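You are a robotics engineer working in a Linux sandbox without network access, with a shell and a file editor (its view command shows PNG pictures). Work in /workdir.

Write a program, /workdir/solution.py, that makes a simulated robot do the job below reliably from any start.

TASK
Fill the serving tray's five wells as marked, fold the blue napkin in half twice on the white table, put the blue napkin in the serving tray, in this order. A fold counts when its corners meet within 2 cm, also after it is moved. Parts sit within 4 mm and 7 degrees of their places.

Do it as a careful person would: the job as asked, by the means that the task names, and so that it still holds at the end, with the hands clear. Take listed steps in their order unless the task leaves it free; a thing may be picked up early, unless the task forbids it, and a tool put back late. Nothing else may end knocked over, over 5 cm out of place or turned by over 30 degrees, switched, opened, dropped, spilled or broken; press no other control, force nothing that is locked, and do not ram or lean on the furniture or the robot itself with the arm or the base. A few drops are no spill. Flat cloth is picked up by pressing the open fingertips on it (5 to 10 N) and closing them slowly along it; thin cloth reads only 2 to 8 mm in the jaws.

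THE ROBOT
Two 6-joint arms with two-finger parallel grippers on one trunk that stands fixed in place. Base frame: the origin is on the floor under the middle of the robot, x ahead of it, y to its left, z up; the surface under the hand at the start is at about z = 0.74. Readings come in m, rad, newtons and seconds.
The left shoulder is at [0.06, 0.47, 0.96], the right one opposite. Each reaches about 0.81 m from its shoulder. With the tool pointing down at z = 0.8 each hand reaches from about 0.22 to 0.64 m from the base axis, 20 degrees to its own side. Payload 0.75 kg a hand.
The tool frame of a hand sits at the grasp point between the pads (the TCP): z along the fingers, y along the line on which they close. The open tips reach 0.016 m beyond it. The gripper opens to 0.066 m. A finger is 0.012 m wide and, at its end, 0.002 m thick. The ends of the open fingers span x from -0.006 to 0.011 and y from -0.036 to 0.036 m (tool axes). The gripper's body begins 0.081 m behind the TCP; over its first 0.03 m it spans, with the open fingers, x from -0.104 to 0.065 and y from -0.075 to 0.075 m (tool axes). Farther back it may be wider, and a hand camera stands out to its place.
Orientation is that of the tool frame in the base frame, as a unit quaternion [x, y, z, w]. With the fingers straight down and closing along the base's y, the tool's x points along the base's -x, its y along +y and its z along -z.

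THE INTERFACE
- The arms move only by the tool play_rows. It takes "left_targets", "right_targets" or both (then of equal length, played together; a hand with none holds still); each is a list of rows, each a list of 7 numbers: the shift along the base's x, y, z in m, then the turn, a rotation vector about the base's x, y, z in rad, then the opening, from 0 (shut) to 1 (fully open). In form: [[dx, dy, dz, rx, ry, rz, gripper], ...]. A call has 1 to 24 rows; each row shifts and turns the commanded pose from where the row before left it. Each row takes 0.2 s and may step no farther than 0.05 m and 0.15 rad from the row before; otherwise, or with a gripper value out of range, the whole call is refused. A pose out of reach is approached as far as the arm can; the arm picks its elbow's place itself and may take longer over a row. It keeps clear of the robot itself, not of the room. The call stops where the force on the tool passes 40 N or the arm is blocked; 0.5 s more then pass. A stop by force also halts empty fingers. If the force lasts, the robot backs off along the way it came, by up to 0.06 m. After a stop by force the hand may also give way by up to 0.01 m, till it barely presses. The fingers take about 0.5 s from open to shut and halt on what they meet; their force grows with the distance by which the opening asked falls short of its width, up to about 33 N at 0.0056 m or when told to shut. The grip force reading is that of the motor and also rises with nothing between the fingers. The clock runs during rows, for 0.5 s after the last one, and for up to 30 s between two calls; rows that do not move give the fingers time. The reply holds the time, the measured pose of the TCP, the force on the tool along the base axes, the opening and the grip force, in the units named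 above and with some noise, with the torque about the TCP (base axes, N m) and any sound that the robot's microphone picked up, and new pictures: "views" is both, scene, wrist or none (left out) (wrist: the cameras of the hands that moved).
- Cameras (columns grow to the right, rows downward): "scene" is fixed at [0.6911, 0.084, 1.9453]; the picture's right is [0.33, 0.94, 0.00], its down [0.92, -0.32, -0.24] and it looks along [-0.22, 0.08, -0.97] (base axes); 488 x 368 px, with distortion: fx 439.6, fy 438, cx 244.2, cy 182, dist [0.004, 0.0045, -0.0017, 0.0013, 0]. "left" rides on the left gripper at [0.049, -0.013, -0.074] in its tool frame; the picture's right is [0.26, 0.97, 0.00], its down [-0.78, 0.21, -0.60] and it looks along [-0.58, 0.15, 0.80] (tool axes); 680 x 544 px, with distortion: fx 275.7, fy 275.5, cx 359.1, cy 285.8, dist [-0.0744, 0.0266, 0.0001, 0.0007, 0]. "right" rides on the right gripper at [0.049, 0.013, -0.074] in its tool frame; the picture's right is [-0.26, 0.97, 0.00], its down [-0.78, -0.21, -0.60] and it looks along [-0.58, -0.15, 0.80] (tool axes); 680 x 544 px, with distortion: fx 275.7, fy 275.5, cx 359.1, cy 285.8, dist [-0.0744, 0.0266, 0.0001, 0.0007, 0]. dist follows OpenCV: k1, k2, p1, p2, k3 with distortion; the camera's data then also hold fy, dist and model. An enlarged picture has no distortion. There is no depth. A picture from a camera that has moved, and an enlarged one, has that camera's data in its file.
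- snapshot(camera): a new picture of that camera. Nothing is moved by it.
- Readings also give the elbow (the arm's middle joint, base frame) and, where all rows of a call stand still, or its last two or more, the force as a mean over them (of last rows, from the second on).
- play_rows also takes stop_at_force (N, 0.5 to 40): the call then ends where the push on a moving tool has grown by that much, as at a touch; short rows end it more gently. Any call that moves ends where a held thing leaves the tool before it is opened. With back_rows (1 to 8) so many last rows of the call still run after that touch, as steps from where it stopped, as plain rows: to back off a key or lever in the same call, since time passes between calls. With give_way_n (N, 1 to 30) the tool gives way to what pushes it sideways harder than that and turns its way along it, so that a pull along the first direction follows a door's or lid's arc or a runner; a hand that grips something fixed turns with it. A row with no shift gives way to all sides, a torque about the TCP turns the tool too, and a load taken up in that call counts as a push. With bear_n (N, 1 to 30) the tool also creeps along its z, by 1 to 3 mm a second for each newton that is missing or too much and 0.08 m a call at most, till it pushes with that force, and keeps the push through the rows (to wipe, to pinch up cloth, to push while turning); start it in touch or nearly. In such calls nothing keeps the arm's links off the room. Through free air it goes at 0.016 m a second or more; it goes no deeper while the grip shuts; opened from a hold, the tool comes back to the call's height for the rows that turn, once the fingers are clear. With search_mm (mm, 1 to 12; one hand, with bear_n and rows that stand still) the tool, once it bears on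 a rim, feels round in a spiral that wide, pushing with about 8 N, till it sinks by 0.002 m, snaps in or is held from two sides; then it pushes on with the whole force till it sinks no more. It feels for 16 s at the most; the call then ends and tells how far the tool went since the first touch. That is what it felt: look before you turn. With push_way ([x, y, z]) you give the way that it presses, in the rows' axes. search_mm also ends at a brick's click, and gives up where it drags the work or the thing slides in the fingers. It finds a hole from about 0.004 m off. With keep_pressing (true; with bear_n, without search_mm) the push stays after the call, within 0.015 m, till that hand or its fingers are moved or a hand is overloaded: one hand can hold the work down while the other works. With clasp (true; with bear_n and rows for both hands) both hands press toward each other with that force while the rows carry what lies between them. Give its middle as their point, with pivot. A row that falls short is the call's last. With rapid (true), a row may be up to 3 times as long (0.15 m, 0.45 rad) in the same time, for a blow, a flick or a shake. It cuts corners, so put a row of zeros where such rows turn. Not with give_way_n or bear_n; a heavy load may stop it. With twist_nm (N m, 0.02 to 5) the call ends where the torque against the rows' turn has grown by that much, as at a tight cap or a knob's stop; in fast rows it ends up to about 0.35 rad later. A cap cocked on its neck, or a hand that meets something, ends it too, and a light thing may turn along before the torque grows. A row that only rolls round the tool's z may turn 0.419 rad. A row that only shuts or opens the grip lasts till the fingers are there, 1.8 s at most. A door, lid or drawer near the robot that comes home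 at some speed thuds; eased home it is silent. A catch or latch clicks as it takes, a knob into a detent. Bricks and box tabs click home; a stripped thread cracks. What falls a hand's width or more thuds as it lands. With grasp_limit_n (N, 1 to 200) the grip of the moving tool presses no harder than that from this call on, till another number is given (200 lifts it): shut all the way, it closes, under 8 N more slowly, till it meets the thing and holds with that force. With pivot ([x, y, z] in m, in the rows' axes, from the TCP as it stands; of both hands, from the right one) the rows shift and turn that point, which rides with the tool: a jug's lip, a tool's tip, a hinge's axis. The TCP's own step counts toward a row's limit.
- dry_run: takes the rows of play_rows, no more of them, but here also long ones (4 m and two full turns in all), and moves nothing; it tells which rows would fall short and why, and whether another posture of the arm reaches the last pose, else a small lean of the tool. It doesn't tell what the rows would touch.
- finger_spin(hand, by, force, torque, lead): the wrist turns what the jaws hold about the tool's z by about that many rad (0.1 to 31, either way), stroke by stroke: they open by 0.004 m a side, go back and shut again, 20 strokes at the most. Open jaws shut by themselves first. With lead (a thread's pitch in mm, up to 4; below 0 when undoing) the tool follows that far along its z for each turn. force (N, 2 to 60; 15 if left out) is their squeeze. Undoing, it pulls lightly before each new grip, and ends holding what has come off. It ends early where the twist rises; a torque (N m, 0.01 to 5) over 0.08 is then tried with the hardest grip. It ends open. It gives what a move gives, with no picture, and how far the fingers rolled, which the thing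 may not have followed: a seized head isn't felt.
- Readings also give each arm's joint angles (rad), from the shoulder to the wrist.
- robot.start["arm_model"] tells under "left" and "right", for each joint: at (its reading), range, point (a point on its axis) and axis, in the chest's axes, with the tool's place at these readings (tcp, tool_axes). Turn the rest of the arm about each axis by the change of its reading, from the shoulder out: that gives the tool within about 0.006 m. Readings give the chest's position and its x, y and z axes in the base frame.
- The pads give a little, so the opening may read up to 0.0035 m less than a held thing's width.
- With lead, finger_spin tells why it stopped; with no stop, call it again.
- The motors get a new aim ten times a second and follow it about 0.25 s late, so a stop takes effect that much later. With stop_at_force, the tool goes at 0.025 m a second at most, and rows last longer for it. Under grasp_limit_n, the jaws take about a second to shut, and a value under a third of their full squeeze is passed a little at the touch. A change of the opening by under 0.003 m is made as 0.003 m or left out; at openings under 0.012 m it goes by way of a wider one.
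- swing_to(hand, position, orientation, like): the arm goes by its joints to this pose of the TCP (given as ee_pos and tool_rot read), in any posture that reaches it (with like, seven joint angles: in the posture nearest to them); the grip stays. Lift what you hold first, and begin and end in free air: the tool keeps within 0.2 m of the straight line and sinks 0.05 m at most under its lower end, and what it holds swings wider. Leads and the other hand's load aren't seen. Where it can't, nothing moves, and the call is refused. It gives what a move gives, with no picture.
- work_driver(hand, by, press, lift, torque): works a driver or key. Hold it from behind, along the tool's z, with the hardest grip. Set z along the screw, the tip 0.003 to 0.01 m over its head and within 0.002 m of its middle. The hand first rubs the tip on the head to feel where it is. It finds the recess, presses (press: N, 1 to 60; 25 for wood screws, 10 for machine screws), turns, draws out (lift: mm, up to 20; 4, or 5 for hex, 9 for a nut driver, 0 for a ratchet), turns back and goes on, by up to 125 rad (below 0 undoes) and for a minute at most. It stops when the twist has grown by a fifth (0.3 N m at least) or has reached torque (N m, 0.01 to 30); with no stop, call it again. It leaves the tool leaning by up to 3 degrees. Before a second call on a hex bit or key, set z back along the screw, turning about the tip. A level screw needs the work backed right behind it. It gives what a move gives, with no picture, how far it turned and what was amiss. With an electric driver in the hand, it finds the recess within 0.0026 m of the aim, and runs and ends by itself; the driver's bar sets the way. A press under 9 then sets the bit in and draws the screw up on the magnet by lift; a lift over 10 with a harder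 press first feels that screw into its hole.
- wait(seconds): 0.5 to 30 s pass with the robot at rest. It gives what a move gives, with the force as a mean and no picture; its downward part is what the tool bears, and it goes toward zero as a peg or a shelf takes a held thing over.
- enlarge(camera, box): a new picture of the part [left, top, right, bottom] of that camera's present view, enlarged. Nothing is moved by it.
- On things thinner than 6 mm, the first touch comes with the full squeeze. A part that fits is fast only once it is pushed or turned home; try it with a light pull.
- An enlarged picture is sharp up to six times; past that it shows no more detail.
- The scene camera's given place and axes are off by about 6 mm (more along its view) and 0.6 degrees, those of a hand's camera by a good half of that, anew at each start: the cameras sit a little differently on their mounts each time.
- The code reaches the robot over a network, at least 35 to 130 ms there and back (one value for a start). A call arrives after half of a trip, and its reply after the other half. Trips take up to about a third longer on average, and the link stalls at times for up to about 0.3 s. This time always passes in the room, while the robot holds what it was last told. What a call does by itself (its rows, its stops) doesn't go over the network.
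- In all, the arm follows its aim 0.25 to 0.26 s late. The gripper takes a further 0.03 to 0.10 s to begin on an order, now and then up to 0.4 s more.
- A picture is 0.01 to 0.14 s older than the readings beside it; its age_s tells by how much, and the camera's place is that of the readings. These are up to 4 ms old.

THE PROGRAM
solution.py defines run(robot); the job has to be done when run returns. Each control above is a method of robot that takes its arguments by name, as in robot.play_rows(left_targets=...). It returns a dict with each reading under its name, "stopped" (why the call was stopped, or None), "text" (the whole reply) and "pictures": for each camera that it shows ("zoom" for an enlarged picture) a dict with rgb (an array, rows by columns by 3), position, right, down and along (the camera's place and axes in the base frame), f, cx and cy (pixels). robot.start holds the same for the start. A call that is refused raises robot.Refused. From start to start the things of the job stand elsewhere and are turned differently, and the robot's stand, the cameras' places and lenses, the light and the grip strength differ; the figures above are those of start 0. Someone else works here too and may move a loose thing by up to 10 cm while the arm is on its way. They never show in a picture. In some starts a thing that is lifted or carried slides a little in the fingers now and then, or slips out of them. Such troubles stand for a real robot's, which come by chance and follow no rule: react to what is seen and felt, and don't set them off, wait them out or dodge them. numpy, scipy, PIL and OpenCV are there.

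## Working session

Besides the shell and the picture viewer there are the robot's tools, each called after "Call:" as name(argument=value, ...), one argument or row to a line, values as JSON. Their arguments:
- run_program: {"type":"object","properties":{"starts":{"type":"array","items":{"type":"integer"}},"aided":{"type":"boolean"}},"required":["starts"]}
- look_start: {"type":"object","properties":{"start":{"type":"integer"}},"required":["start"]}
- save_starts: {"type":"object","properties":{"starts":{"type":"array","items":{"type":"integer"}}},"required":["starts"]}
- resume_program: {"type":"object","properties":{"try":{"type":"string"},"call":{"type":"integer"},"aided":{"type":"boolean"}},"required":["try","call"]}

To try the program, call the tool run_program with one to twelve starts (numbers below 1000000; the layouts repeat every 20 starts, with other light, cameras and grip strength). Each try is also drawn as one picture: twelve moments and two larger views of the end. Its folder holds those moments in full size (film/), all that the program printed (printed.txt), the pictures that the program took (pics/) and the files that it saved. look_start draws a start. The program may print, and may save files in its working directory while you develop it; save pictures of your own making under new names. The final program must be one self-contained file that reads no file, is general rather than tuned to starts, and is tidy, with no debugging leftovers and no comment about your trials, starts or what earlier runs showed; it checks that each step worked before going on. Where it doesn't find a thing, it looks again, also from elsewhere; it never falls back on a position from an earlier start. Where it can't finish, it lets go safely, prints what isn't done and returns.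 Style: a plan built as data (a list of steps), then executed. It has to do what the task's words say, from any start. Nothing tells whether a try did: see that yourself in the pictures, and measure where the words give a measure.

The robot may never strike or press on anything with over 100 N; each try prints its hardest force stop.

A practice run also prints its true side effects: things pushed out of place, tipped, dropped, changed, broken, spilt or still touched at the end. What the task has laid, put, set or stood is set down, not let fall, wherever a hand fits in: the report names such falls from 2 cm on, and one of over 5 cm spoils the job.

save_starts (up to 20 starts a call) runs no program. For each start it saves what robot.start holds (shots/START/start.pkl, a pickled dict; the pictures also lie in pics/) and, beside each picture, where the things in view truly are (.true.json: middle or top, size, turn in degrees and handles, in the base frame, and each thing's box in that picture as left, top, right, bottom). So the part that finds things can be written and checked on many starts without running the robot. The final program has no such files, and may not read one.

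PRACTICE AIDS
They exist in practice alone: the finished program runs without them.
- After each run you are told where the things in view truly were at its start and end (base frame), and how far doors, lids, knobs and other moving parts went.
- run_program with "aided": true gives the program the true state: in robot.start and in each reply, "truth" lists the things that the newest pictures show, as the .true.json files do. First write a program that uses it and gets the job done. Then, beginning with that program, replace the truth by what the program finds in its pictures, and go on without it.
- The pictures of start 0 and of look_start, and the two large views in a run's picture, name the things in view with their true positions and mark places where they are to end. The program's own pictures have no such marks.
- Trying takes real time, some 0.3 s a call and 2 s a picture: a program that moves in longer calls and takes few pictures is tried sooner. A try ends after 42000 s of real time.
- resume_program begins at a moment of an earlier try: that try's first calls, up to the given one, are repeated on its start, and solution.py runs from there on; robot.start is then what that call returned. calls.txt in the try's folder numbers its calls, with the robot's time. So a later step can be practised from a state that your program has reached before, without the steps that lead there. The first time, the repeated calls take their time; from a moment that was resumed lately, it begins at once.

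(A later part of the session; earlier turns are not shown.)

View /workdir/dev/t.png

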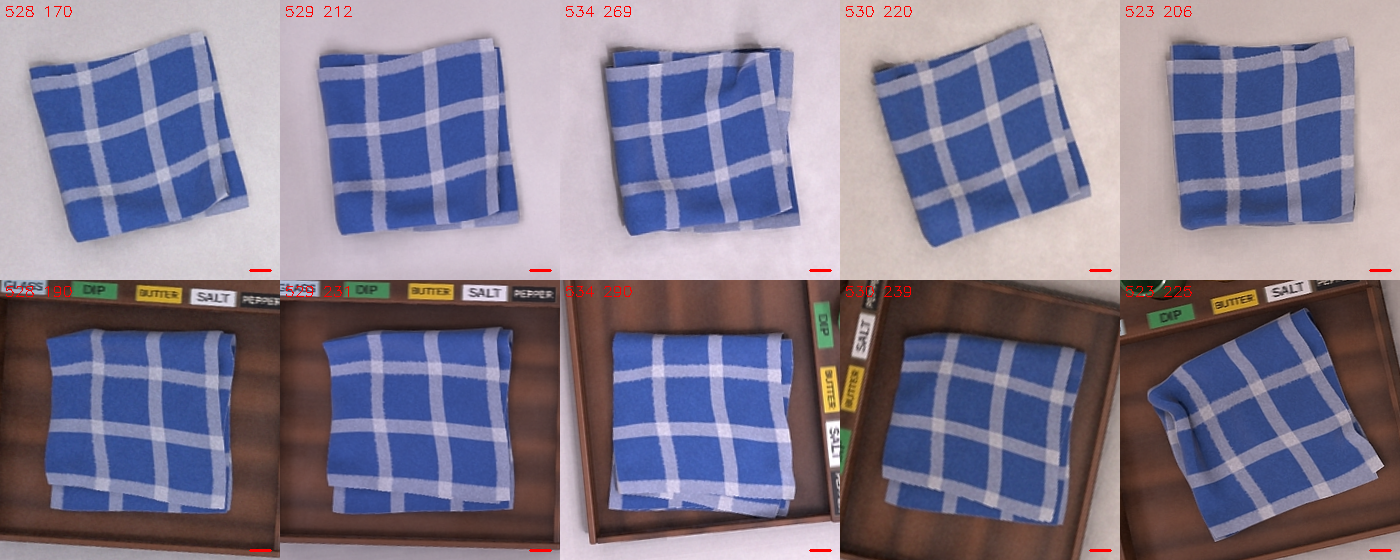

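```bash
cd /workdir && cat dev/e35.py; cat dev/fq2.py; cat dev/t111.py; cat dev/t112.py; for d in runs/08[4-9]_* runs/09[0-2]_*; do echo "$d $(grep -h JOB $d/log.txt | cut -c1-200 | sed "s/.*'V': //") $(grep -h SPREAD $d/log.txt | awk '{printf "%s:%s ", $2, ($3+0>0?$3:$4)}')"; done; diff dev/src_083/f_fold.py src/f_fold.py
```

```text
OFFS = {"old": WAY_OFF_CORNER, "up": ((0, 0.03), (0, 0.08)),
        "A": ((0.005, -0.003), (0.013, -0.003), (0.021, 0.001), (0.03, 0.02), (0.04, 0.05), (0.045, 0.08)),
        "R": ((0.01, -0.002), (0.022, -0.002), (0.034, 0.004), (0.044, 0.025), (0.048, 0.07))}
_let_go = let_go
def let_go(body, arm, outward, opening, way_off=OFFS["up"]):
    if opening == 0.044: way_off = OFFS[V.get("roff", "up")]
    if opening == 0.046: way_off = OFFS[V.get("off", "old")]
    _let_go(body, arm, outward, opening, way_off)
def fold_trial(body, tray, weave):
    global LAY_OVER
    low, rlow = V.get("low", 0) / 1e3, V.get("rlow", 0) / 1e3
    LAY_OVER = LAY_OVER[:2] + ((LAY_OVER[2][0], (-0.002, 0.014 - low, -0.005, 0.014 + low - rlow)),)
    say("STEP fold again (job)", V.get("kind")); fold_again(body, tray, weave); say("STEP lay the")
def trial(robot): drive(robot, lambda s: {})
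"""queue second-fold jobs: fq2.py RUN_START,... variant ..."""
import sys, json, time, re, ast
for a in sys.argv[1].split(','):
    run,s=a.split('_'); T=open(f'/workdir/runs/{run}_start{s}/log.txt').read(); call=int(re.findall(r'STEP fold the napkin in half again (\d+)',T)[-1]); print(f'{run}_start{s}',call,'x',len(sys.argv[2:]))
    for name in sys.argv[2:]:
        V={'lead':0.0}; V.update(ast.literal_eval(re.search(r'VARIANT (.*)',T).group(1))); V['kind']=name
        for o in name.split('+'):
            k,_,x=o.partition('=')
            try: V[k]=float(x)
            except ValueError: V[k]=x
        json.dump({'run':run,'call':call,'V':V,'do':'fold_trial'},open(f'/workdir/dev/jobs/{s}_{time.time():.4f}.json','w')); time.sleep(0.002)
import sys,re,glob,ast,numpy as np
for run in sys.argv[1:]:
  for d in sorted(glob.glob(f'/workdir/runs/{run}_start*')):
    T=open(d+'/log.txt').read(); a=T.find('AT laid')
    if a<0: continue
    g=lambda tag: (lambda m:(np.array(ast.literal_eval(m.group(1))),np.array(ast.literal_eval(m.group(2))),m.group(3)))(list(re.finditer(r'AT '+tag+r' tip off (\[.*?\]) corners from goal (\[\[.*?\]\]) top \S+ w (\S+)',T))[0])
    o=[]
    for tag in ('shut','seen','laid'):
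        tip,c,w=g(tag); o.append((c[[0,3]]-tip).ravel().tolist())
    t=T[a:T.find('STEP lay the')]
    m=re.search(r'SPREAD left off (\d+) (\[\[.*?\]\])',t); c=np.array(ast.literal_eval(m.group(2)))
    op=re.findall(r'NAPKIN opened (\[\[.*?\]\])',t); z=np.array(ast.literal_eval(op[-1]))[[0,3],2]-743
    print(d[-12:].replace('_start',' '),*[' '.join(f'{v:3d}' for v in x)+' |' for x in o[1:]],'tip',*[f'{v:3d}' for v in tip],w,'| z',*[f'{v:3d}' for v in z],'|',' '.join(f'{v:3d}' for v in c[[0,3]][:,:2].ravel()),'=',m.group(1))
"""plan views of the whole stack at rest (last zoom of a fold job, or the one before the carry); 1.3 px per mm"""
import sys,re,glob,cv2,json,runpy,numpy as np,ast
m=runpy.run_path('/workdir/solution.py'); globals().update({k:v for k,v in m.items() if not k.startswith('__')})
def load(f):
    j=json.load(open(f[:-3]+'json')); j['rgb']=cv2.imread(f)[...,::-1]; return View(j)
T=[]
for a in sys.argv[1:]:
    a,_,end=a.partition(':'); d='/workdir/runs/'+a.replace('_','_start'); t=open(d+'/log.txt').read(); Z=sorted(glob.glob(d+'/pics/*zoom.png'))
    f,tag,h=(Z[-1],'END',0.753) if end else (Z[-3 if 'SPREAD END' in t else -1],'left off',0.747)
    v=load(f); c=Cloth(v,h,WORK_AREA); fr,_=c.box(); at=np.array(ast.literal_eval(re.findall('SPREAD '+tag+r'.* at (\[.*?\])',t)[-1]))/1e3
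    k=round(wrap(heading(at-fr[:2,3])+np.pi/4-heading(fr[:3,0]))/(np.pi/2)); fr=fr@pose(axes=turn(UP*k*np.pi/2))
    ys,xs=np.mgrid[0:286,0:286]/1.3e3; P=apply(fr,np.stack([xs-0.11,0.11-ys,0*xs+h-0.74],-1)); im=v.colour(v.project(P),0.5); im=np.clip(im*235/np.percentile(im,97),0,255).astype(np.uint8)[...,::-1].copy()
    for y in range(0,286,13): cv2.line(im,(0,y),(6,y),(0,0,255),1)
    k=re.findall(r'job\) (\S+)',t) or re.findall(r"'kind': '(\S+)'",t) or ['']
    cv2.putText(im,a+' '+k[0]+' '+end,(30,12),0,0.45,(0,0,255),1); T.append(im)
T+=[0*T[0]]*(-len(T)%4); cv2.imwrite('/workdir/dev/t.png',np.vstack([np.hstack(T[i:i+4]) for i in range(0,len(T),4)]))
runs/084_start345 {'lead': 0.017, 'dx': -0.003, 'dy': -0.008, 'tows': 6, 'kind': 'off=A', 'off': 'A'}, 'do': 'fold_trial'} left:25 
runs/085_start354 {'lead': 0.01, 'dx': -0.003, 'dy': -0.008, 'tows': 6, 'kind': 'off=A', 'off': 'A'}, 'do': 'fold_trial'} left:18 
runs/086_start357 {'lead': 0.017, 'dx': -0.003, 'dy': -0.008, 'tows': 6, 'kind': 'off=A', 'off': 'A'}, 'do': 'fold_trial'} left:23 
runs/087_start345 {'lead': 0.017, 'dx': -0.003, 'dy': -0.008, 'tows': 6, 'kind': 'roff=R', 'roff': 'R'}, 'do': 'fold_trial'} left:21 
runs/088_start345 {'lead': 0.0, 'dx': -0.003, 'dy': -0.008, 'tows': 6, 'kind': 'lead=0'}, 'do': 'fold_trial'} left:10 
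runs/089_start345 {'lead': 0.017, 'dx': -0.003, 'dy': -0.008, 'tows': 6, 'kind': 'low=4+rlow=10', 'low': 4.0, 'rlow': 10.0}, 'do': 'fold_trial'} left:17 
runs/090_start357 {'lead': 0.017, 'dx': -0.003, 'dy': -0.008, 'tows': 6, 'kind': 'roff=R', 'roff': 'R'}, 'do': 'fold_trial'} left:10 
runs/091_start357 {'lead': 0.0, 'dx': -0.003, 'dy': -0.008, 'tows': 6, 'kind': 'lead=0'}, 'do': 'fold_trial'} left:9 
runs/092_start357 {'lead': 0.017, 'dx': -0.003, 'dy': -0.008, 'tows': 6, 'kind': 'low=4+rlow=10', 'low': 4.0, 'rlow': 10.0}, 'do': 'fold_trial'} left:21 
48a49
>             arm.widen_doubt(0.25)
318c319
<     goal = weave.at(HALF_SIDE - 0.038, HALF_SIDE - 0.023) + UP * SCOOP_HEIGHT
---
>     goal = weave.at(HALF_SIDE - 0.029, HALF_SIDE - 0.023) + UP * SCOOP_HEIGHT
388c389
<         return corner @ pose([-held[0] - V["dx"], OPEN_TAIL + back - V["dy"], height])
---
>         return corner @ pose([0.002 - held[0], OPEN_TAIL + 0.007 + back, height])
398c399
<     holds[right][:2, 3] += [-0.005, depth - OPEN_TAIL - V["lead"] - apply(inverse(origin), anchor)[1]]
---
>     holds[right][:2, 3] += [-0.005, depth - OPEN_TAIL - apply(inverse(origin), anchor)[1]]
```

```bash
cd /workdir && for d in runs/083_*; do echo "${d##*_start} $(grep -h VARIANT $d/log.txt | cut -c9-30) $(grep -h SPREAD $d/log.txt | awk '{printf "%s:%s ", $2, ($3+0>0?$3:$4)}')"; done; python3 dev/t112.py $(for d in runs/083_*; do grep -q "SPREAD END" $d/log.txt && echo 083_${d##*_start}; done | head -12)
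```

```text
340 {'dx': -0.003, 'dy': - fold1:369 left:10 before:10 END:11 
342 {'dx': -0.003, 'dy': - fold1:369 left:13 before:13 END:11 
345 {'dx': -0.003, 'dy': - fold1:371 left:25 before:25 END:29 
349 {'dx': -0.003, 'dy': - fold1:372 left:13 before:13 END:11 
351 {'dx': -0.003, 'dy': - fold1:367 left:12 before:12 END:9 
352 {'dx': -0.003, 'dy': - fold1:369 left:11 before:11 END:17 
353 {'dx': -0.003, 'dy': - fold1:371 left:13 before:13 END:11 
354 {'dx': -0.003, 'dy': - fold1:371 left:22 before:22 before:22 before:22 before:22 
356 {'dx': -0.003, 'dy': - fold1:366 left:13 before:13 END:15 
357 {'dx': -0.003, 'dy': - fold1:371 left:23 before:23 END:24 
358 {'dx': -0.003, 'dy': - fold1:369 left:17 before:17 END:18 
407 {'dx': -0.003, 'dy': - fold1:370 left:14 before:14 END:17 
```

View /workdir/dev/t.png

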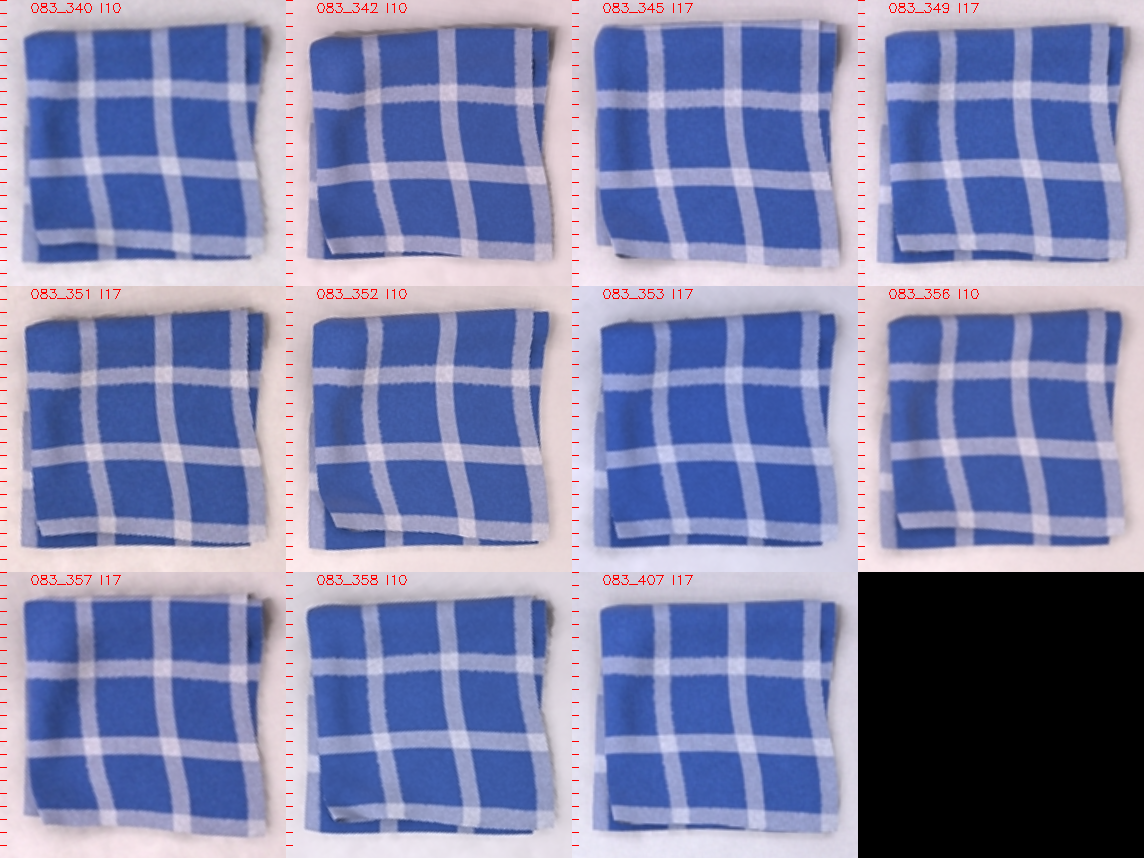

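```bash
cd /workdir && sed -i 's|holds\[right\]\[:2, 3\] += \[-0.005, depth - OPEN_TAIL - apply|holds[right][:2, 3] += [-0.005 - V["side"], depth - OPEN_TAIL - V["lead"] - apply|' src/f_fold.py && echo '{"lead": 0.016, "side": 0.0}' > dev/V.json && dev/build.sh dev/e22.py && grep -n 'V\["lead"\]' solution.py; cat dev/b.py | head -30
```

```text
built
2169:    holds[right][:2, 3] += [-0.005 - V["side"], depth - OPEN_TAIL - V["lead"] - apply(inverse(origin), anchor)[1]]
"""batch summary: b.py RUN..."""
import sys,re,glob,ast
for run in sys.argv[1:]:
  for d in sorted(glob.glob(f'/workdir/runs/{run}_start*'),key=lambda x:int(x.split('start')[-1])):
    t=open(d+'/log.txt').read(); s=d.split('start')[-1]
    def sp(tag):
        m=re.findall(r'SPREAD '+tag+r' (\d+) (\[\[.*?\]\])',t)
        if not m: return '-'
        c=ast.literal_eval(m[-1][1]); return f"{m[-1][0]:>3} ({c[0][0]:3d},{c[0][1]:3d} {c[3][0]:3d},{c[3][1]:3d} |{c[1][1]})"
    k=re.search(r"'kind': '(\S+)'",t); w=re.findall(r'closed left.*WIDTH (\S+)',t[t.rfind('STEP lay the'):])
    turn=re.findall(r'CORNER.* turn (\S+)',t)
    print(s,k and k.group(1),'f1',sp('fold1')[4:],'turn',*turn[-1:],'rest',sp('left off'),'w',*w,'END',sp('END'),*re.findall(r'TROUBLE.*|CRASH.*',t))
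```

Call:
run_program(
  starts=[301,309,328,345,354,357,358,370,375,528,529,534],
  aided=true,
)

```text
start 301: the program ran to its end; ended at 408 s after 195 calls; force stops 0; side effects: none; picture: runs/110_start301/film.png
truly, at the start (base frame, m): serving tray middle [0.503, 0.396, 0.756], turned -98.0 degrees; juice glass middle [0.481, 0.313, 0.786], turned -98.0 degrees; green dip pot middle [0.393, 0.371, 0.769], turned -98.0 degrees; yellow butter pot middle [0.407, 0.47, 0.767], turned -98.0 degrees; white salt shaker middle [0.506, 0.492, 0.773], turned -98.0 degrees; black pepper shaker middle [0.494, 0.407, 0.773], turned -98.0 degrees; blue napkin middle [0.485, -0.081, 0.74], its own corners [[0.329, 0.131, 0.741], [0.28, -0.227, 0.741], [0.633, -0.286, 0.741], [0.685, 0.074, 0.741]], 100% lying open; white table top [0.52, 0.13, 0.74], turned -90.0 degrees; serving tray top [0.462, 0.402, 0.746], turned -98.0 degrees
truly, at the end (base frame, m): serving tray middle [0.503, 0.396, 0.756], turned -98.0 degrees; juice glass middle [0.646, 0.49, 0.798], turned -88.0 degrees; green dip pot middle [0.635, 0.421, 0.781], turned 151.0 degrees; yellow butter pot middle [0.627, 0.358, 0.779], turned -99.0 degrees; white salt shaker middle [0.619, 0.306, 0.785], turned -110.0 degrees; black pepper shaker middle [0.613, 0.26, 0.785], turned -65.0 degrees; blue napkin middle [0.467, 0.406, 0.749], its own corners [[0.35, 0.339, 0.747], [0.385, 0.337, 0.747], [0.379, 0.338, 0.747], [0.347, 0.348, 0.747]], 28% lying open; white table top [0.52, 0.13, 0.74], turned -90.0 degrees; serving tray top [0.462, 0.402, 0.746], turned -98.0 degrees; yellow screw cap middle [0.28, -0.493, 0.757], turned 0.0 degrees; blue screw cap middle [0.28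, -0.558, 0.757], turned 0.0 degrees; red screw cap middle [0.28, -0.428, 0.757], turned 0.0 degrees; white dripper middle [0.355, -0.501, 0.76], turned 0.0 degrees; white dripper middle [0.355, -0.549, 0.76], turned 0.0 degrees; green screw cap middle [0.28, -0.623, 0.757], turned 0.0 degrees; white dripper middle [0.355, -0.453, 0.76], turned 0.0 degrees
Trying again: the dip pot or the tray has moved.
The pepper shaker has fallen over.

start 309: the program ran to its end; ended at 292 s after 160 calls; force stops 0; side effects: none; picture: runs/110_start309/film.png
truly, at the start (base frame, m): serving tray middle [0.446, 0.347, 0.756], turned -91.0 degrees; juice glass middle [0.434, 0.262, 0.786], turned -91.0 degrees; green dip pot middle [0.34, 0.309, 0.769], turned -91.0 degrees; yellow butter pot middle [0.342, 0.409, 0.767], turned -91.0 degrees; white salt shaker middle [0.438, 0.442, 0.773], turned -91.0 degrees; black pepper shaker middle [0.436, 0.357, 0.773], turned -91.0 degrees; blue napkin middle [0.462, -0.107, 0.74], its own corners [[0.293, 0.095, 0.741], [0.264, -0.267, 0.741], [0.623, -0.302, 0.741], [0.651, 0.06, 0.741]], 100% lying open; white table top [0.52, 0.08, 0.74], turned -90.0 degrees; serving tray top [0.405, 0.348, 0.746], turned -91.0 degrees
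truly, at the end (base frame, m): serving tray middle [0.446, 0.347, 0.756], turned -91.0 degrees; juice glass middle [0.576, 0.456, 0.798], turned -67.0 degrees; green dip pot middle [0.575, 0.387, 0.781], turned -91.0 degrees; yellow butter pot middle [0.574, 0.324, 0.779], turned -91.0 degrees; white salt shaker middle [0.572, 0.271, 0.785], turned -104.0 degrees; black pepper shaker middle [0.572, 0.223, 0.785], turned -102.0 degrees; blue napkin middle [0.409, 0.343, 0.749], its own corners [[0.317, 0.249, 0.747], [0.33, 0.256, 0.747], [0.331, 0.257, 0.748], [0.315, 0.261, 0.747]], 26% lying open; white table top [0.52, 0.08, 0.74], turned -90.0 degrees; serving tray top [0.405, 0.348, 0.746], turned -91.0 degrees; red screw cap middle [0.28, -0.478, 0.757], turned 0.0 degrees; yellow screw cap middle [0.28, -0.543, 0.757], turned 0.0 degrees; white dripper middle [0.355, -0.503, 0.76], turned 0.0 degrees; blue screw cap middle [0.28, -0.608, 0.757], turned 0.0 degrees; white dripper middle [0.355, -0.551, 0.76], turned 0.0 degrees; white dripper middle [0.355, -0.599, 0.76], turned 0.0 degrees; dripper stand middle [0.355, -0.575, 0.748], turned -90.0 degrees

start 328: the program ran to its end; ended at 444 s after 231 calls; force stops 0; side effects: none; picture: runs/110_start328/film.png
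truly, at the start (base frame, m): serving tray middle [0.453, 0.354, 0.756], turned -94.0 degrees; juice glass middle [0.437, 0.27, 0.786], turned -94.0 degrees; green dip pot middle [0.346, 0.321, 0.769], turned -94.0 degrees; yellow butter pot middle [0.352, 0.421, 0.767], turned -94.0 degrees; white salt shaker middle [0.449, 0.45, 0.773], turned -94.0 degrees; black pepper shaker middle [0.444, 0.365, 0.773], turned -94.0 degrees; blue napkin middle [0.424, -0.084, 0.74], its own corners [[0.265, 0.126, 0.741], [0.219, -0.234, 0.741], [0.575, -0.287, 0.741], [0.621, 0.074, 0.741]], 100% lying open; white table top [0.52, 0.08, 0.74], turned -90.0 degrees; serving tray top [0.412, 0.357, 0.746], turned -94.0 degrees
truly, at the end (base frame, m): serving tray middle [0.454, 0.355, 0.756], turned -94.0 degrees; juice glass middle [0.591, 0.458, 0.798], turned -69.0 degrees; green dip pot middle [0.585, 0.389, 0.781], turned -92.0 degrees; yellow butter pot middle [0.58, 0.326, 0.779], turned -94.0 degrees; white salt shaker middle [0.575, 0.273, 0.785], turned -108.0 degrees; black pepper shaker middle [0.574, 0.227, 0.785], turned -86.0 degrees; blue napkin middle [0.419, 0.361, 0.749], its own corners [[0.329, 0.278, 0.748], [0.322, 0.281, 0.747], [0.324, 0.285, 0.748], [0.328, 0.288, 0.749]], 26% lying open; white table top [0.52, 0.08, 0.74], turned -90.0 degrees; serving tray top [0.413, 0.358, 0.746], turned -94.0 degrees; red screw cap middle [0.28, -0.478, 0.757], turned 0.0 degrees; yellow screw cap middle [0.28, -0.543, 0.757], turned 0.0 degrees; white dripper middle [0.355, -0.503, 0.76], turned 0.0 degrees; blue screw cap middle [0.28, -0.608, 0.757], turned 0.0 degrees; white dripper middle [0.355, -0.551, 0.76], turned 0.0 degrees; white dripper middle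 [0.355, -0.599, 0.76], turned 0.0 degrees; dripper stand middle [0.355, -0.575, 0.748], turned -90.0 degrees
Trying again: an arm was stopped on its way (stopped in row 5 (left hand): the held thing left the tool; the commanded pose is now the measured one).
Trying again: the pepper shaker or the tray has moved.
Trying again: the juice glass or the tray has moved.
Trying again: the juice glass or the tray has moved.

start 345: the program ran to its end; ended at 428 s after 213 calls; force stops 0; side effects: none; picture: runs/110_start345/film.png
truly, at the start (base frame, m): serving tray middle [0.476, 0.392, 0.756], turned 81.0 degrees; juice glass middle [0.499, 0.475, 0.786], turned 81.0 degrees; green dip pot middle [0.586, 0.416, 0.769], turned 81.0 degrees; yellow butter pot middle [0.57, 0.317, 0.767], turned 81.0 degrees; white salt shaker middle [0.471, 0.297, 0.773], turned 81.0 degrees; black pepper shaker middle [0.484, 0.381, 0.773], turned 81.0 degrees; blue napkin middle [0.479, -0.053, 0.74], its own corners [[0.296, 0.136, 0.741], [0.293, -0.227, 0.741], [0.653, -0.236, 0.741], [0.656, 0.127, 0.741]], 100% lying open; white table top [0.57, 0.13, 0.74], turned -90.0 degrees; serving tray top [0.517, 0.386, 0.746], turned 81.0 degrees
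truly, at the end (base frame, m): serving tray middle [0.475, 0.393, 0.756], turned 81.0 degrees; juice glass middle [0.333, 0.301, 0.798], turned 46.0 degrees; green dip pot middle [0.341, 0.371, 0.781], turned 33.0 degrees; yellow butter pot middle [0.351, 0.432, 0.779], turned 94.0 degrees; white salt shaker middle [0.361, 0.486, 0.785], turned 150.0 degrees; black pepper shaker middle [0.368, 0.531, 0.785], turned 104.0 degrees; blue napkin middle [0.526, 0.391, 0.749], its own corners [[0.602, 0.283, 0.747], [0.605, 0.303, 0.747], [0.601, 0.303, 0.748], [0.589, 0.283, 0.747]], 26% lying open; white table top [0.57, 0.13, 0.74], turned -90.0 degrees; serving tray top [0.516, 0.386, 0.746], turned 81.0 degrees; yellow screw cap middle [0.33, -0.493, 0.757], turned 0.0 degrees; blue screw cap middle [0.33, -0.558, 0.757], turned 0.0 degrees; red screw cap middle [0.33, -0.428, 0.757], turned 0.0 degrees; green screw cap middle [0.33, -0.623, 0.757], turned 0.0 degrees; white dripper middle [0.405, -0.549, 0.76], turned 0.0 degrees; dripper stand middle [0.405, -0.525, 0.748], turned -90.0 degrees; white dripper middle [0.405, -0.597, 0.76], turned 0.0 degrees
Trying again: the dip pot or the tray has moved.
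Trying again: an arm was stopped on its way (stopped in row 5 (left hand): the held thing left the tool; the commanded pose is now the measured one).
The salt shaker has fallen over.
The salt shaker has fallen over.

start 354: the program ran to its end; ended at 301 s after 160 calls; force stops 0; side effects: none; picture: runs/110_start354/film.png
truly, at the start (base frame, m): serving tray middle [0.528, 0.38, 0.756], turned -174.0 degrees; juice glass middle [0.442, 0.38, 0.786], turned -174.0 degrees; green dip pot middle [0.476, 0.48, 0.769], turned -174.0 degrees; yellow butter pot middle [0.576, 0.491, 0.767], turned -174.0 degrees; white salt shaker middle [0.621, 0.4, 0.773], turned -174.0 degrees; black pepper shaker middle [0.537, 0.391, 0.773], turned -174.0 degrees; blue napkin middle [0.434, -0.046, 0.74], its own corners [[0.232, 0.123, 0.741], [0.268, -0.239, 0.741], [0.627, -0.209, 0.741], [0.59, 0.152, 0.741]], 100% lying open; white table top [0.52, 0.13, 0.74], turned -90.0 degrees; serving tray top [0.523, 0.421, 0.746], turned -174.0 degrees
truly, at the end (base frame, m): serving tray middle [0.528, 0.38, 0.756], turned -174.0 degrees; juice glass middle [0.654, 0.264, 0.798], turned -173.0 degrees; green dip pot middle [0.585, 0.256, 0.781], turned 150.0 degrees; yellow butter pot middle [0.522, 0.25, 0.779], turned 163.0 degrees; white salt shaker middle [0.47, 0.244, 0.785], turned 161.0 degrees; black pepper shaker middle [0.422, 0.239, 0.785], turned 162.0 degrees; blue napkin middle [0.492, 0.422, 0.75], its own corners [[0.403, 0.335, 0.748], [0.405, 0.33, 0.747], [0.405, 0.34, 0.748], [0.404, 0.345, 0.749]], 26% lying open; white table top [0.52, 0.13, 0.74], turned -90.0 degrees; serving tray top [0.523, 0.421, 0.746], turned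 -174.0 degrees; yellow screw cap middle [0.28, -0.493, 0.757], turned 0.0 degrees; blue screw cap middle [0.28, -0.558, 0.757], turned 0.0 degrees; red screw cap middle [0.28, -0.428, 0.757], turned 0.0 degrees; white dripper middle [0.355, -0.501, 0.76], turned 0.0 degrees; white dripper middle [0.355, -0.453, 0.76], turned 0.0 degrees; white dripper middle [0.355, -0.549, 0.76], turned 0.0 degrees; green screw cap middle [0.28, -0.623, 0.757], turned 0.0 degrees

start 357: the program ran to its end; ended at 312 s after 166 calls; force stops 0; side effects: none; picture: runs/110_start357/film.png
truly, at the start (base frame, m): serving tray middle [0.561, 0.351, 0.756], turned 78.0 degrees; juice glass middle [0.588, 0.432, 0.786], turned 78.0 degrees; green dip pot middle [0.672, 0.369, 0.769], turned 78.0 degrees; yellow butter pot middle [0.652, 0.271, 0.767], turned 78.0 degrees; white salt shaker middle [0.552, 0.256, 0.773], turned 78.0 degrees; black pepper shaker middle [0.569, 0.339, 0.773], turned 78.0 degrees; blue napkin middle [0.495, -0.02, 0.74], its own corners [[0.311, 0.169, 0.741], [0.309, -0.194, 0.741], [0.67, -0.203, 0.741], [0.672, 0.161, 0.741]], 100% lying open; white table top [0.57, 0.13, 0.74], turned -90.0 degrees; serving tray top [0.602, 0.343, 0.746], turned 78.0 degrees
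truly, at the end (base frame, m): serving tray middle [0.561, 0.351, 0.756], turned 78.0 degrees; juice glass middle [0.414, 0.267, 0.798], turned 54.0 degrees; green dip pot middle [0.428, 0.335, 0.781], turned 43.0 degrees; yellow butter pot middle [0.44, 0.397, 0.779], turned 91.0 degrees; white salt shaker middle [0.45, 0.449, 0.785], turned 103.0 degrees; black pepper shaker middle [0.462, 0.495, 0.785], turned 103.0 degrees; blue napkin middle [0.624, 0.35, 0.749], its own corners [[0.703, 0.261, 0.764], [0.703, 0.257, 0.758], [0.699, 0.256, 0.756], [0.698, 0.261, 0.755]], 25% lying open; white table top [0.57, 0.13, 0.74], turned -90.0 degrees; serving tray top [0.602, 0.343, 0.746], turned 78.0 degrees; yellow screw cap middle [0.33, -0.493, 0.757], turned 0.0 degrees; blue screw cap middle [0.33, -0.558, 0.757], turned 0.0 degrees; red screw cap middle [0.33, -0.428, 0.757], turned 0.0 degrees; white dripper middle [0.405, -0.501, 0.76], turned 0.0 degrees; green screw cap middle [0.33, -0.623, 0.757], turned 0.0 degrees; white dripper middle [0.405, -0.453, 0.76], turned 0.0 degrees; white dripper middle [0.405, -0.549, 0.76], turned 0.0 degrees

start 358: the program ran to its end; ended at 282 s after 145 calls; force stops 0; side effects: none; picture: runs/110_start358/film.png
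truly, at the start (base frame, m): serving tray middle [0.462, 0.382, 0.756], turned -13.0 degrees; juice glass middle [0.543, 0.354, 0.786], turned -13.0 degrees; green dip pot middle [0.478, 0.271, 0.769], turned -13.0 degrees; yellow butter pot middle [0.381, 0.293, 0.767], turned -13.0 degrees; white salt shaker middle [0.367, 0.393, 0.773], turned -13.0 degrees; black pepper shaker middle [0.45, 0.374, 0.773], turned -13.0 degrees; blue napkin middle [0.491, -0.081, 0.74], its own corners [[0.293, 0.093, 0.741], [0.32, -0.269, 0.741], [0.679, -0.249, 0.741], [0.652, 0.113, 0.741]], 100% lying open; white table top [0.57, 0.13, 0.74], turned -90.0 degrees; serving tray top [0.453, 0.342, 0.746], turned -13.0 degrees
truly, at the end (base frame, m): serving tray middle [0.462, 0.382, 0.756], turned -13.0 degrees; juice glass middle [0.38, 0.531, 0.798], turned 12.0 degrees; green dip pot middle [0.449, 0.516, 0.781], turned 49.0 degrees; yellow butter pot middle [0.508, 0.503, 0.779], turned 23.0 degrees; white salt shaker middle [0.561, 0.491, 0.785], turned 0.0 degrees; black pepper shaker middle [0.606, 0.481, 0.785], turned 1.0 degrees; blue napkin middle [0.45, 0.345, 0.749], its own corners [[0.341, 0.275, 0.748], [0.343, 0.287, 0.747], [0.347, 0.291, 0.748], [0.344, 0.285, 0.749]], 27% lying open; white table top [0.57, 0.13, 0.74], turned -90.0 degrees; serving tray top [0.453, 0.342, 0.746], turned -13.0 degrees; yellow screw cap middle [0.33, -0.493, 0.757], turned 0.0 degrees; blue screw cap middle [0.33, -0.558, 0.757], turned 0.0 degrees; red screw cap middle [0.33, -0.428, 0.757], turned 0.0 degrees; green screw cap middle [0.33, -0.623, 0.757], turned 0.0 degrees; white dripper middle [0.405, -0.501, 0.76], turned 0.0 degrees; white dripper middle [0.405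, -0.549, 0.76], turned 0.0 degrees; dripper stand middle [0.405, -0.525, 0.748], turned -90.0 degrees

start 370: the program ran to its end; ended at 429 s after 237 calls; force stops 0; side effects: none; picture: runs/110_start370/film.png
truly, at the start (base frame, m): serving tray middle [0.608, 0.373, 0.756], turned -12.0 degrees; juice glass middle [0.69, 0.347, 0.786], turned -12.0 degrees; green dip pot middle [0.627, 0.263, 0.769], turned -12.0 degrees; yellow butter pot middle [0.529, 0.283, 0.767], turned -12.0 degrees; white salt shaker middle [0.513, 0.383, 0.773], turned -12.0 degrees; black pepper shaker middle [0.597, 0.366, 0.773], turned -12.0 degrees; blue napkin middle [0.506, -0.069, 0.74], its own corners [[0.336, 0.132, 0.741], [0.309, -0.229, 0.741], [0.667, -0.263, 0.741], [0.695, 0.099, 0.741]], 100% lying open; white table top [0.57, 0.13, 0.74], turned -90.0 degrees; serving tray top [0.6, 0.333, 0.746], turned -12.0 degrees
truly, at the end (base frame, m): serving tray middle [0.594, 0.377, 0.756], turned -9.0 degrees; juice glass middle [0.503, 0.523, 0.798], turned 11.0 degrees; green dip pot middle [0.571, 0.511, 0.781], turned -6.0 degrees; yellow butter pot middle [0.634, 0.5, 0.779], turned 90.0 degrees; white salt shaker middle [0.685, 0.491, 0.785], turned 1.0 degrees; black pepper shaker middle [0.733, 0.484, 0.785], turned 7.0 degrees; blue napkin middle [0.594, 0.325, 0.749], its own corners [[0.492, 0.243, 0.747], [0.506, 0.246, 0.747], [0.506, 0.25, 0.748], [0.492, 0.254, 0.747]], 26% lying open; white table top [0.57, 0.13, 0.74], turned -90.0 degrees; serving tray top [0.587, 0.336, 0.746], turned -9.0 degrees; yellow screw cap middle [0.33, -0.493, 0.757], turned 0.0 degrees; blue screw cap middle [0.33, -0.558, 0.757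], turned 0.0 degrees; red screw cap middle [0.33, -0.428, 0.757], turned 0.0 degrees; green screw cap middle [0.33, -0.623, 0.757], turned 0.0 degrees; white dripper middle [0.405, -0.501, 0.76], turned 0.0 degrees; white dripper middle [0.405, -0.549, 0.76], turned 0.0 degrees; white dripper middle [0.405, -0.453, 0.76], turned 0.0 degrees
Trying again: the dip pot or the tray has moved.
Trying again: the juice glass is caught on the rim.

start 375: the program ran to its end; ended at 293 s after 155 calls; force stops 0; side effects: none; picture: runs/110_start375/film.png
truly, at the start (base frame, m): serving tray middle [0.538, 0.354, 0.756], turned 87.0 degrees; juice glass middle [0.553, 0.438, 0.786], turned 87.0 degrees; green dip pot middle [0.645, 0.388, 0.769], turned 87.0 degrees; yellow butter pot middle [0.639, 0.288, 0.767], turned 87.0 degrees; white salt shaker middle [0.543, 0.258, 0.773], turned 87.0 degrees; black pepper shaker middle [0.547, 0.343, 0.773], turned 87.0 degrees; blue napkin middle [0.495, -0.02, 0.74], its own corners [[0.311, 0.169, 0.741], [0.309, -0.194, 0.741], [0.67, -0.203, 0.741], [0.672, 0.161, 0.741]], 100% lying open; white table top [0.57, 0.13, 0.74], turned -90.0 degrees; serving tray top [0.579, 0.351, 0.746], turned 87.0 degrees
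truly, at the end (base frame, m): serving tray middle [0.538, 0.354, 0.756], turned 87.0 degrees; juice glass middle [0.403, 0.25, 0.798], turned 50.0 degrees; green dip pot middle [0.408, 0.319, 0.781], turned 63.0 degrees; yellow butter pot middle [0.411, 0.382, 0.779], turned 101.0 degrees; white salt shaker middle [0.413, 0.434, 0.785], turned 123.0 degrees; black pepper shaker middle [0.418, 0.481, 0.785], turned 113.0 degrees; blue napkin middle [0.596, 0.36, 0.75], its own corners [[0.673, 0.253, 0.747], [0.675, 0.275, 0.747], [0.671, 0.273, 0.748], [0.662, 0.255, 0.747]], 26% lying open; white table top [0.57, 0.13, 0.74], turned -90.0 degrees; serving tray top [0.579, 0.351, 0.746], turned 87.0 degrees; yellow screw cap middle [0.33, -0.493, 0.757], turned 0.0 degrees; red screw cap middle [0.33, -0.428, 0.757], turned 0.0 degrees; blue screw cap middle [0.33, -0.558, 0.757], turned 0.0 degrees; green screw cap middle [0.33, -0.623, 0.757], turned 0.0 degrees; white dripper middle [0.405, -0.501, 0.76], turned 0.0 degrees; white dripper middle [0.405, -0.453, 0.76], turned 0.0 degrees; white dripper middle [0.405, -0.549, 0.76], turned 0.0 degrees

start 528: the program ran to its end; ended at 598 s after 280 calls; force stops 0; side effects: none; picture: runs/110_start528/film.png
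truly, at the start (base frame, m): serving tray middle [0.453, 0.354, 0.756], turned -94.0 degrees; juice glass middle [0.437, 0.27, 0.786], turned -94.0 degrees; green dip pot middle [0.346, 0.321, 0.769], turned -94.0 degrees; yellow butter pot middle [0.352, 0.421, 0.767], turned -94.0 degrees; white salt shaker middle [0.449, 0.45, 0.773], turned -94.0 degrees; black pepper shaker middle [0.444, 0.365, 0.773], turned -94.0 degrees; blue napkin middle [0.424, -0.084, 0.74], its own corners [[0.265, 0.126, 0.741], [0.219, -0.234, 0.741], [0.575, -0.287, 0.741], [0.621, 0.074, 0.741]], 100% lying open; white table top [0.52, 0.08, 0.74], turned -90.0 degrees; serving tray top [0.412, 0.357, 0.746], turned -94.0 degrees
truly, at the end (base frame, m): serving tray middle [0.453, 0.354, 0.756], turned -94.0 degrees; juice glass middle [0.588, 0.458, 0.798], turned -46.0 degrees; green dip pot middle [0.583, 0.389, 0.781], turned -123.0 degrees; yellow butter pot middle [0.581, 0.326, 0.779], turned -93.0 degrees; white salt shaker middle [0.577, 0.272, 0.785], turned -149.0 degrees; black pepper shaker middle [0.574, 0.225, 0.785], turned -118.0 degrees; blue napkin middle [0.41, 0.355, 0.749], its own corners [[0.317, 0.267, 0.747], [0.32, 0.272, 0.747], [0.324, 0.279, 0.748], [0.316, 0.277, 0.748]], 26% lying open; white table top [0.52, 0.08, 0.74], turned -90.0 degrees; serving tray top [0.412, 0.357, 0.746], turned -94.0 degrees; yellow screw cap middle [0.28, -0.543, 0.757], turned 0.0 degrees; red screw cap middle [0.28, -0.478, 0.757], turned 0.0 degrees; blue screw cap middle [0.28, -0.608, 0.757], turned 0.0 degrees; white dripper middle [0.355, -0.503, 0.76], turned 0.0 degrees; white dripper middle [0.355, -0.551, 0.76], turned 0.0 degrees; white dripper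 middle [0.355, -0.599, 0.76], turned 0.0 degrees; dripper stand middle [0.355, -0.575, 0.748], turned -90.0 degrees
Trying again: an arm was stopped on its way (stopped in row 6 (left hand): the held thing left the tool; the commanded pose is now the measured one).
The salt shaker has fallen over.
The salt shaker has fallen over.
Trying again: an arm was stopped on its way (stopped in row 7 (left hand): the held thing left the tool; the commanded pose is now the measured one).
The juice glass has fallen over.
Trying again: the juice glass is caught on the rim.
The salt shaker has fallen over.
The salt shaker has fallen over.

start 529: the program ran to its end; ended at 281 s after 154 calls; force stops 0; side effects: none; picture: runs/110_start529/film.png
truly, at the start (base frame, m): serving tray middle [0.446, 0.347, 0.756], turned -91.0 degrees; juice glass middle [0.434, 0.262, 0.786], turned -91.0 degrees; green dip pot middle [0.34, 0.309, 0.769], turned -91.0 degrees; yellow butter pot middle [0.342, 0.409, 0.767], turned -91.0 degrees; white salt shaker middle [0.438, 0.442, 0.773], turned -91.0 degrees; black pepper shaker middle [0.436, 0.357, 0.773], turned -91.0 degrees; blue napkin middle [0.462, -0.107, 0.74], its own corners [[0.293, 0.095, 0.741], [0.264, -0.267, 0.741], [0.623, -0.302, 0.741], [0.651, 0.06, 0.741]], 100% lying open; white table top [0.52, 0.08, 0.74], turned -90.0 degrees; serving tray top [0.405, 0.348, 0.746], turned -91.0 degrees
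truly, at the end (base frame, m): serving tray middle [0.446, 0.347, 0.756], turned -91.0 degrees; juice glass middle [0.578, 0.456, 0.798], turned -69.0 degrees; green dip pot middle [0.577, 0.387, 0.781], turned -91.0 degrees; yellow butter pot middle [0.575, 0.324, 0.779], turned -91.0 degrees; white salt shaker middle [0.573, 0.271, 0.785], turned -104.0 degrees; black pepper shaker middle [0.572, 0.223, 0.785], turned -90.0 degrees; blue napkin middle [0.395, 0.351, 0.749], its own corners [[0.297, 0.269, 0.748], [0.3, 0.27, 0.747], [0.304, 0.278, 0.748], [0.298, 0.28, 0.748]], 26% lying open; white table top [0.52, 0.08, 0.74], turned -90.0 degrees; serving tray top [0.405, 0.348, 0.746], turned -91.0 degrees; yellow screw cap middle [0.28, -0.543, 0.757], turned 0.0 degrees; red screw cap middle [0.28, -0.478, 0.757], turned 0.0 degrees; blue screw cap middle [0.28, -0.608, 0.757], turned 0.0 degrees; white dripper middle [0.355, -0.503, 0.76], turned 0.0 degrees; white dripper middle [0.355, -0.551, 0.76], turned 0.0 degrees; white dripper middle [0.355, -0.599, 0.76], turned 0.0 degrees; dripper stand middle [0.355, -0.575, 0.748], turned -90.0 degrees

start 534: the program ran to its end; ended at 622 s after 290 calls; force stops 0; side effects: none; picture: runs/110_start534/film.png
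truly, at the start (base frame, m): serving tray middle [0.528, 0.38, 0.756], turned -174.0 degrees; juice glass middle [0.442, 0.38, 0.786], turned -174.0 degrees; green dip pot middle [0.476, 0.48, 0.769], turned -174.0 degrees; yellow butter pot middle [0.576, 0.491, 0.767], turned -174.0 degrees; white salt shaker middle [0.621, 0.4, 0.773], turned -174.0 degrees; black pepper shaker middle [0.537, 0.391, 0.773], turned -174.0 degrees; blue napkin middle [0.434, -0.046, 0.74], its own corners [[0.232, 0.123, 0.741], [0.268, -0.239, 0.741], [0.627, -0.209, 0.741], [0.59, 0.152, 0.741]], 100% lying open; white table top [0.52, 0.13, 0.74], turned -90.0 degrees; serving tray top [0.523, 0.421, 0.746], turned -174.0 degrees
truly, at the end (base frame, m): serving tray middle [0.528, 0.38, 0.756], turned -174.0 degrees; juice glass middle [0.652, 0.265, 0.798], turned 25.0 degrees; green dip pot middle [0.584, 0.257, 0.781], turned 150.0 degrees; yellow butter pot middle [0.522, 0.25, 0.779], turned 164.0 degrees; white salt shaker middle [0.47, 0.245, 0.785], turned 161.0 degrees; black pepper shaker middle [0.42, 0.239, 0.785], turned 162.0 degrees; blue napkin middle [0.494, 0.419, 0.749], its own corners [[0.405, 0.323, 0.747], [0.416, 0.329, 0.747], [0.417, 0.334, 0.748], [0.405, 0.334, 0.747]], 26% lying open; white table top [0.52, 0.13, 0.74], turned -90.0 degrees; serving tray top [0.523, 0.421, 0.746], turned -174.0 degrees; yellow screw cap middle [0.28, -0.493, 0.757], turned 0.0 degrees; red screw cap middle [0.28, -0.428, 0.757], turned 0.0 degrees; blue screw cap middle [0.28, -0.558, 0.757], turned 0.0 degrees; white dripper middle [0.355, -0.501, 0.76], turned 0.0 degrees; white dripper middle [0.355, -0.453, 0.76], turned 0.0 degrees; white dripper middle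 [0.355, -0.549, 0.76], turned 0.0 degrees; dripper stand middle [0.355, -0.525, 0.748], turned -90.0 degrees
Trying again: an arm was stopped on its way (stopped in row 6 (left hand): the held thing left the tool; the commanded pose is now the measured one).
The juice glass has fallen over.
Trying again: an arm was stopped on its way (stopped in row 9 (left hand): the held thing left the tool; the commanded pose is now the measured one).
The juice glass has fallen over.
The juice glass has fallen over.
The juice glass has fallen over.
Trying again: the juice glass is caught on the rim.
Trying again: the juice glass or the tray has moved.
```

```bash
cd /workdir && python3 dev/b.py 110; python3 dev/t111.py 110 094; python3 dev/t112.py 110_301 110_309 110_328 110_345 110_354 110_357 110_358 110_370 110_375 110_528 110_529 110_534
```

```text
301 None f1 (  5,368  -5,363 |4) turn rest  58 ( 17, 17  -1,-37 |3) w 5.0 END  40 (-32,  1 -35, 10 |0)
309 None f1 (  3,368  -8,364 |2) turn rest  21 ( 13,-16   1,-17 |2) w 4.2 END  17 (-14, -8 -16,  5 |-1)
328 None f1 (  5,366 -13,364 |2) turn rest  10 (  9,  3  -1,  2 |2) w 4.4 END  10 (  6, -5   5,  5 |-2)
345 None f1 (  5,367 -15,364 |2) turn rest  24 ( 10,-20  -2,-23 |2) w 5.1 END  26 ( -1,-20 -14,-20 |0)
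354 None f1 (  2,367 -10,363 |2) turn rest  10 (  9, -1  -1, -3 |2) w 3.0 END  15 ( -2,  0  -1, 10 |-5)
357 None f1 (  1,369 -13,363 |3) turn rest  12 ( 11,  1   1, -1 |2) w 3.2 END  10 (  2,  5  -3,  5 |1)
358 None f1 (  5,368  -7,364 |1) turn rest  16 ( 15,  3   4,  0 |1) w 3.5 END  17 ( -4,-14  -1, -4 |-2)
370 None f1 (  7,369  -9,365 |2) turn rest  19 ( 13,-13   3,-16 |1) w 5.0 END  16 (-14, -5 -14,  6 |-2)
375 None f1 (  2,369 -12,364 |2) turn rest  25 (  9,-22  -3,-22 |2) w 3.8 END  24 (  0,-21 -11,-19 |1)
528 None f1 (  3,367  -9,363 |2) turn rest  13 ( 11, -5   2, -7 |2) w 3.2 END  14 ( -5, -9  -6,  2 |-4)
529 None f1 (  1,367  -8,363 |2) turn rest  10 (  7, -4   0, -7 |2) w 3.6 END  12 ( -5, -5  -4,  6 |-4)
534 None f1 (  3,369 -12,365 |2) turn rest  16 ( 12, -9   1,-11 |2) w 3.8 END  17 (-12, -8 -12,  3 |-3)
110 301  31  24  17  23  18  17 |  29  27  11  22  19  16 | tip -29  40  13 2.0 | z  21  23 |  17  17  -1 -37 = 58
110 309  32  27  14  24  20  17 |  31  27  11  23  20  15 | tip -28  41  15 1.9 | z  21  24 |  13 -16   1 -17 = 21
110 328  34  23  15  21  19  17 |  33  25  13  22  20  17 | tip -28  41  14 1.9 | z  -1   0 |   9   3  -1   2 = 10
110 345  35  28  12  19  17  19 |  33  32   7  20  17  19 | tip -31  39  14 2.0 | z  23  24 |  10 -20  -2 -23 = 24
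110 354  34  27  13  24  21  15 |  35  20  19  24  17  19 | tip -32  41  13 1.9 | z  -1  -1 |   9  -1  -1  -3 = 10
110 357  31  26  12  22  17  17 |  31  25  10  21  15  17 | tip -27  42  13 1.8 | z  -2  -2 |  11   1   1  -1 = 12
110 358  36  28  14  24  22  15 |  36  24  16  25  17  18 | tip -28  42  13 2.0 | z  -2  -2 |  15   3   4   0 = 16
110 370  34  28  13  21  22  13 |  34  29  11  22  23  12 | tip -28  41  15 2.0 | z  30   1 |  13 -13   3 -16 = 19
110 375  34  19  19  22  14  18 |  32  23  15  21  15  17 | tip -30  42  13 1.9 | z  22  25 |   9 -22  -3 -22 = 25
110 528  35  27  13  25  22  16 |  31  32   6  25  18  19 | tip -29  40  17 2.2 | z  -1  -1 |  11  -5   2  -7 = 13
110 529  33  27  15  26  21  16 |  33  25  15  26  19  17 | tip -31  40  16 1.8 | z  -2  -2 |   7  -4   0  -7 = 10
110 534  36  26  12  22  19  16 |  35  21  16  21  16  18 | tip -28  39  18 1.8 | z  -2  -2 |  12  -9   1 -11 = 16
094 301  29  23  16  21  18  17 |  30  23  13  22  16  17 | tip -27  42  13 2.1 | z   0   0 |   4   1  -3   1 = 7
094 305  39  26   7  20  20  16 |  37  28   4  21  16  17 | tip -26  42  12 2.1 | z   0   0 |  17   8   1   6 = 20
094 309  36  27  12  24  22  17 |  33  31   8  24  18  20 | tip -29  41  16 1.9 | z  -1   0 |  11   1  -1   0 = 12
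094 328  35  24  17  25  19  17 |  33  22  14  24  16  17 | tip -30  42  14 1.9 | z  -1  -1 |   7   3  -2   1 = 10
094 339  29  28  16  22  21  17 |  28  29  15  20  21  18 | tip -27  41  16 1.7 | z  -1  -1 |   7  -3  -1  -4 = 9
094 345  32  27  15  22  20  18 |  32  24  17  22  19  19 | tip -28  41  13 2.0 | z  -1   0 |   8   5  -3   2 = 11
094 354  34  26  14  22  21  15 |  32  28   8  22  20  14 | tip -30  42  14 1.9 | z  21  27 |   7  -8  -4  -9 = 13
094 356  30  28  16  25  23  16 |  31  24  18  26  18  17 | tip -29  42  14 1.9 | z   0  -1 |   1  -3  -2  -2 = 7
094 357  33  21  16  22  17  17 |  32  23  12  21  16  18 | tip -27  43  13 2.0 | z  -2  -1 |   9   1  -1   0 = 11
094 358  37  27  14  25  22  14 |  37  24  15  26  16  18 | tip -28  42  14 2.0 | z  -2  -1 |  12   3   1   2 = 14
094 370  31  24  15  21  19  17 |  26  29   8  22  18  15 | tip -27  41  14 2.0 | z   4   0 |   8   1  -1  -1 = 10
094 375  34  21  18  21  16  19 |  24  28   9  20  17  18 | tip -28  40  17 1.9 | z  -2  -2 |   7 -10  -4 -11 = 13
```

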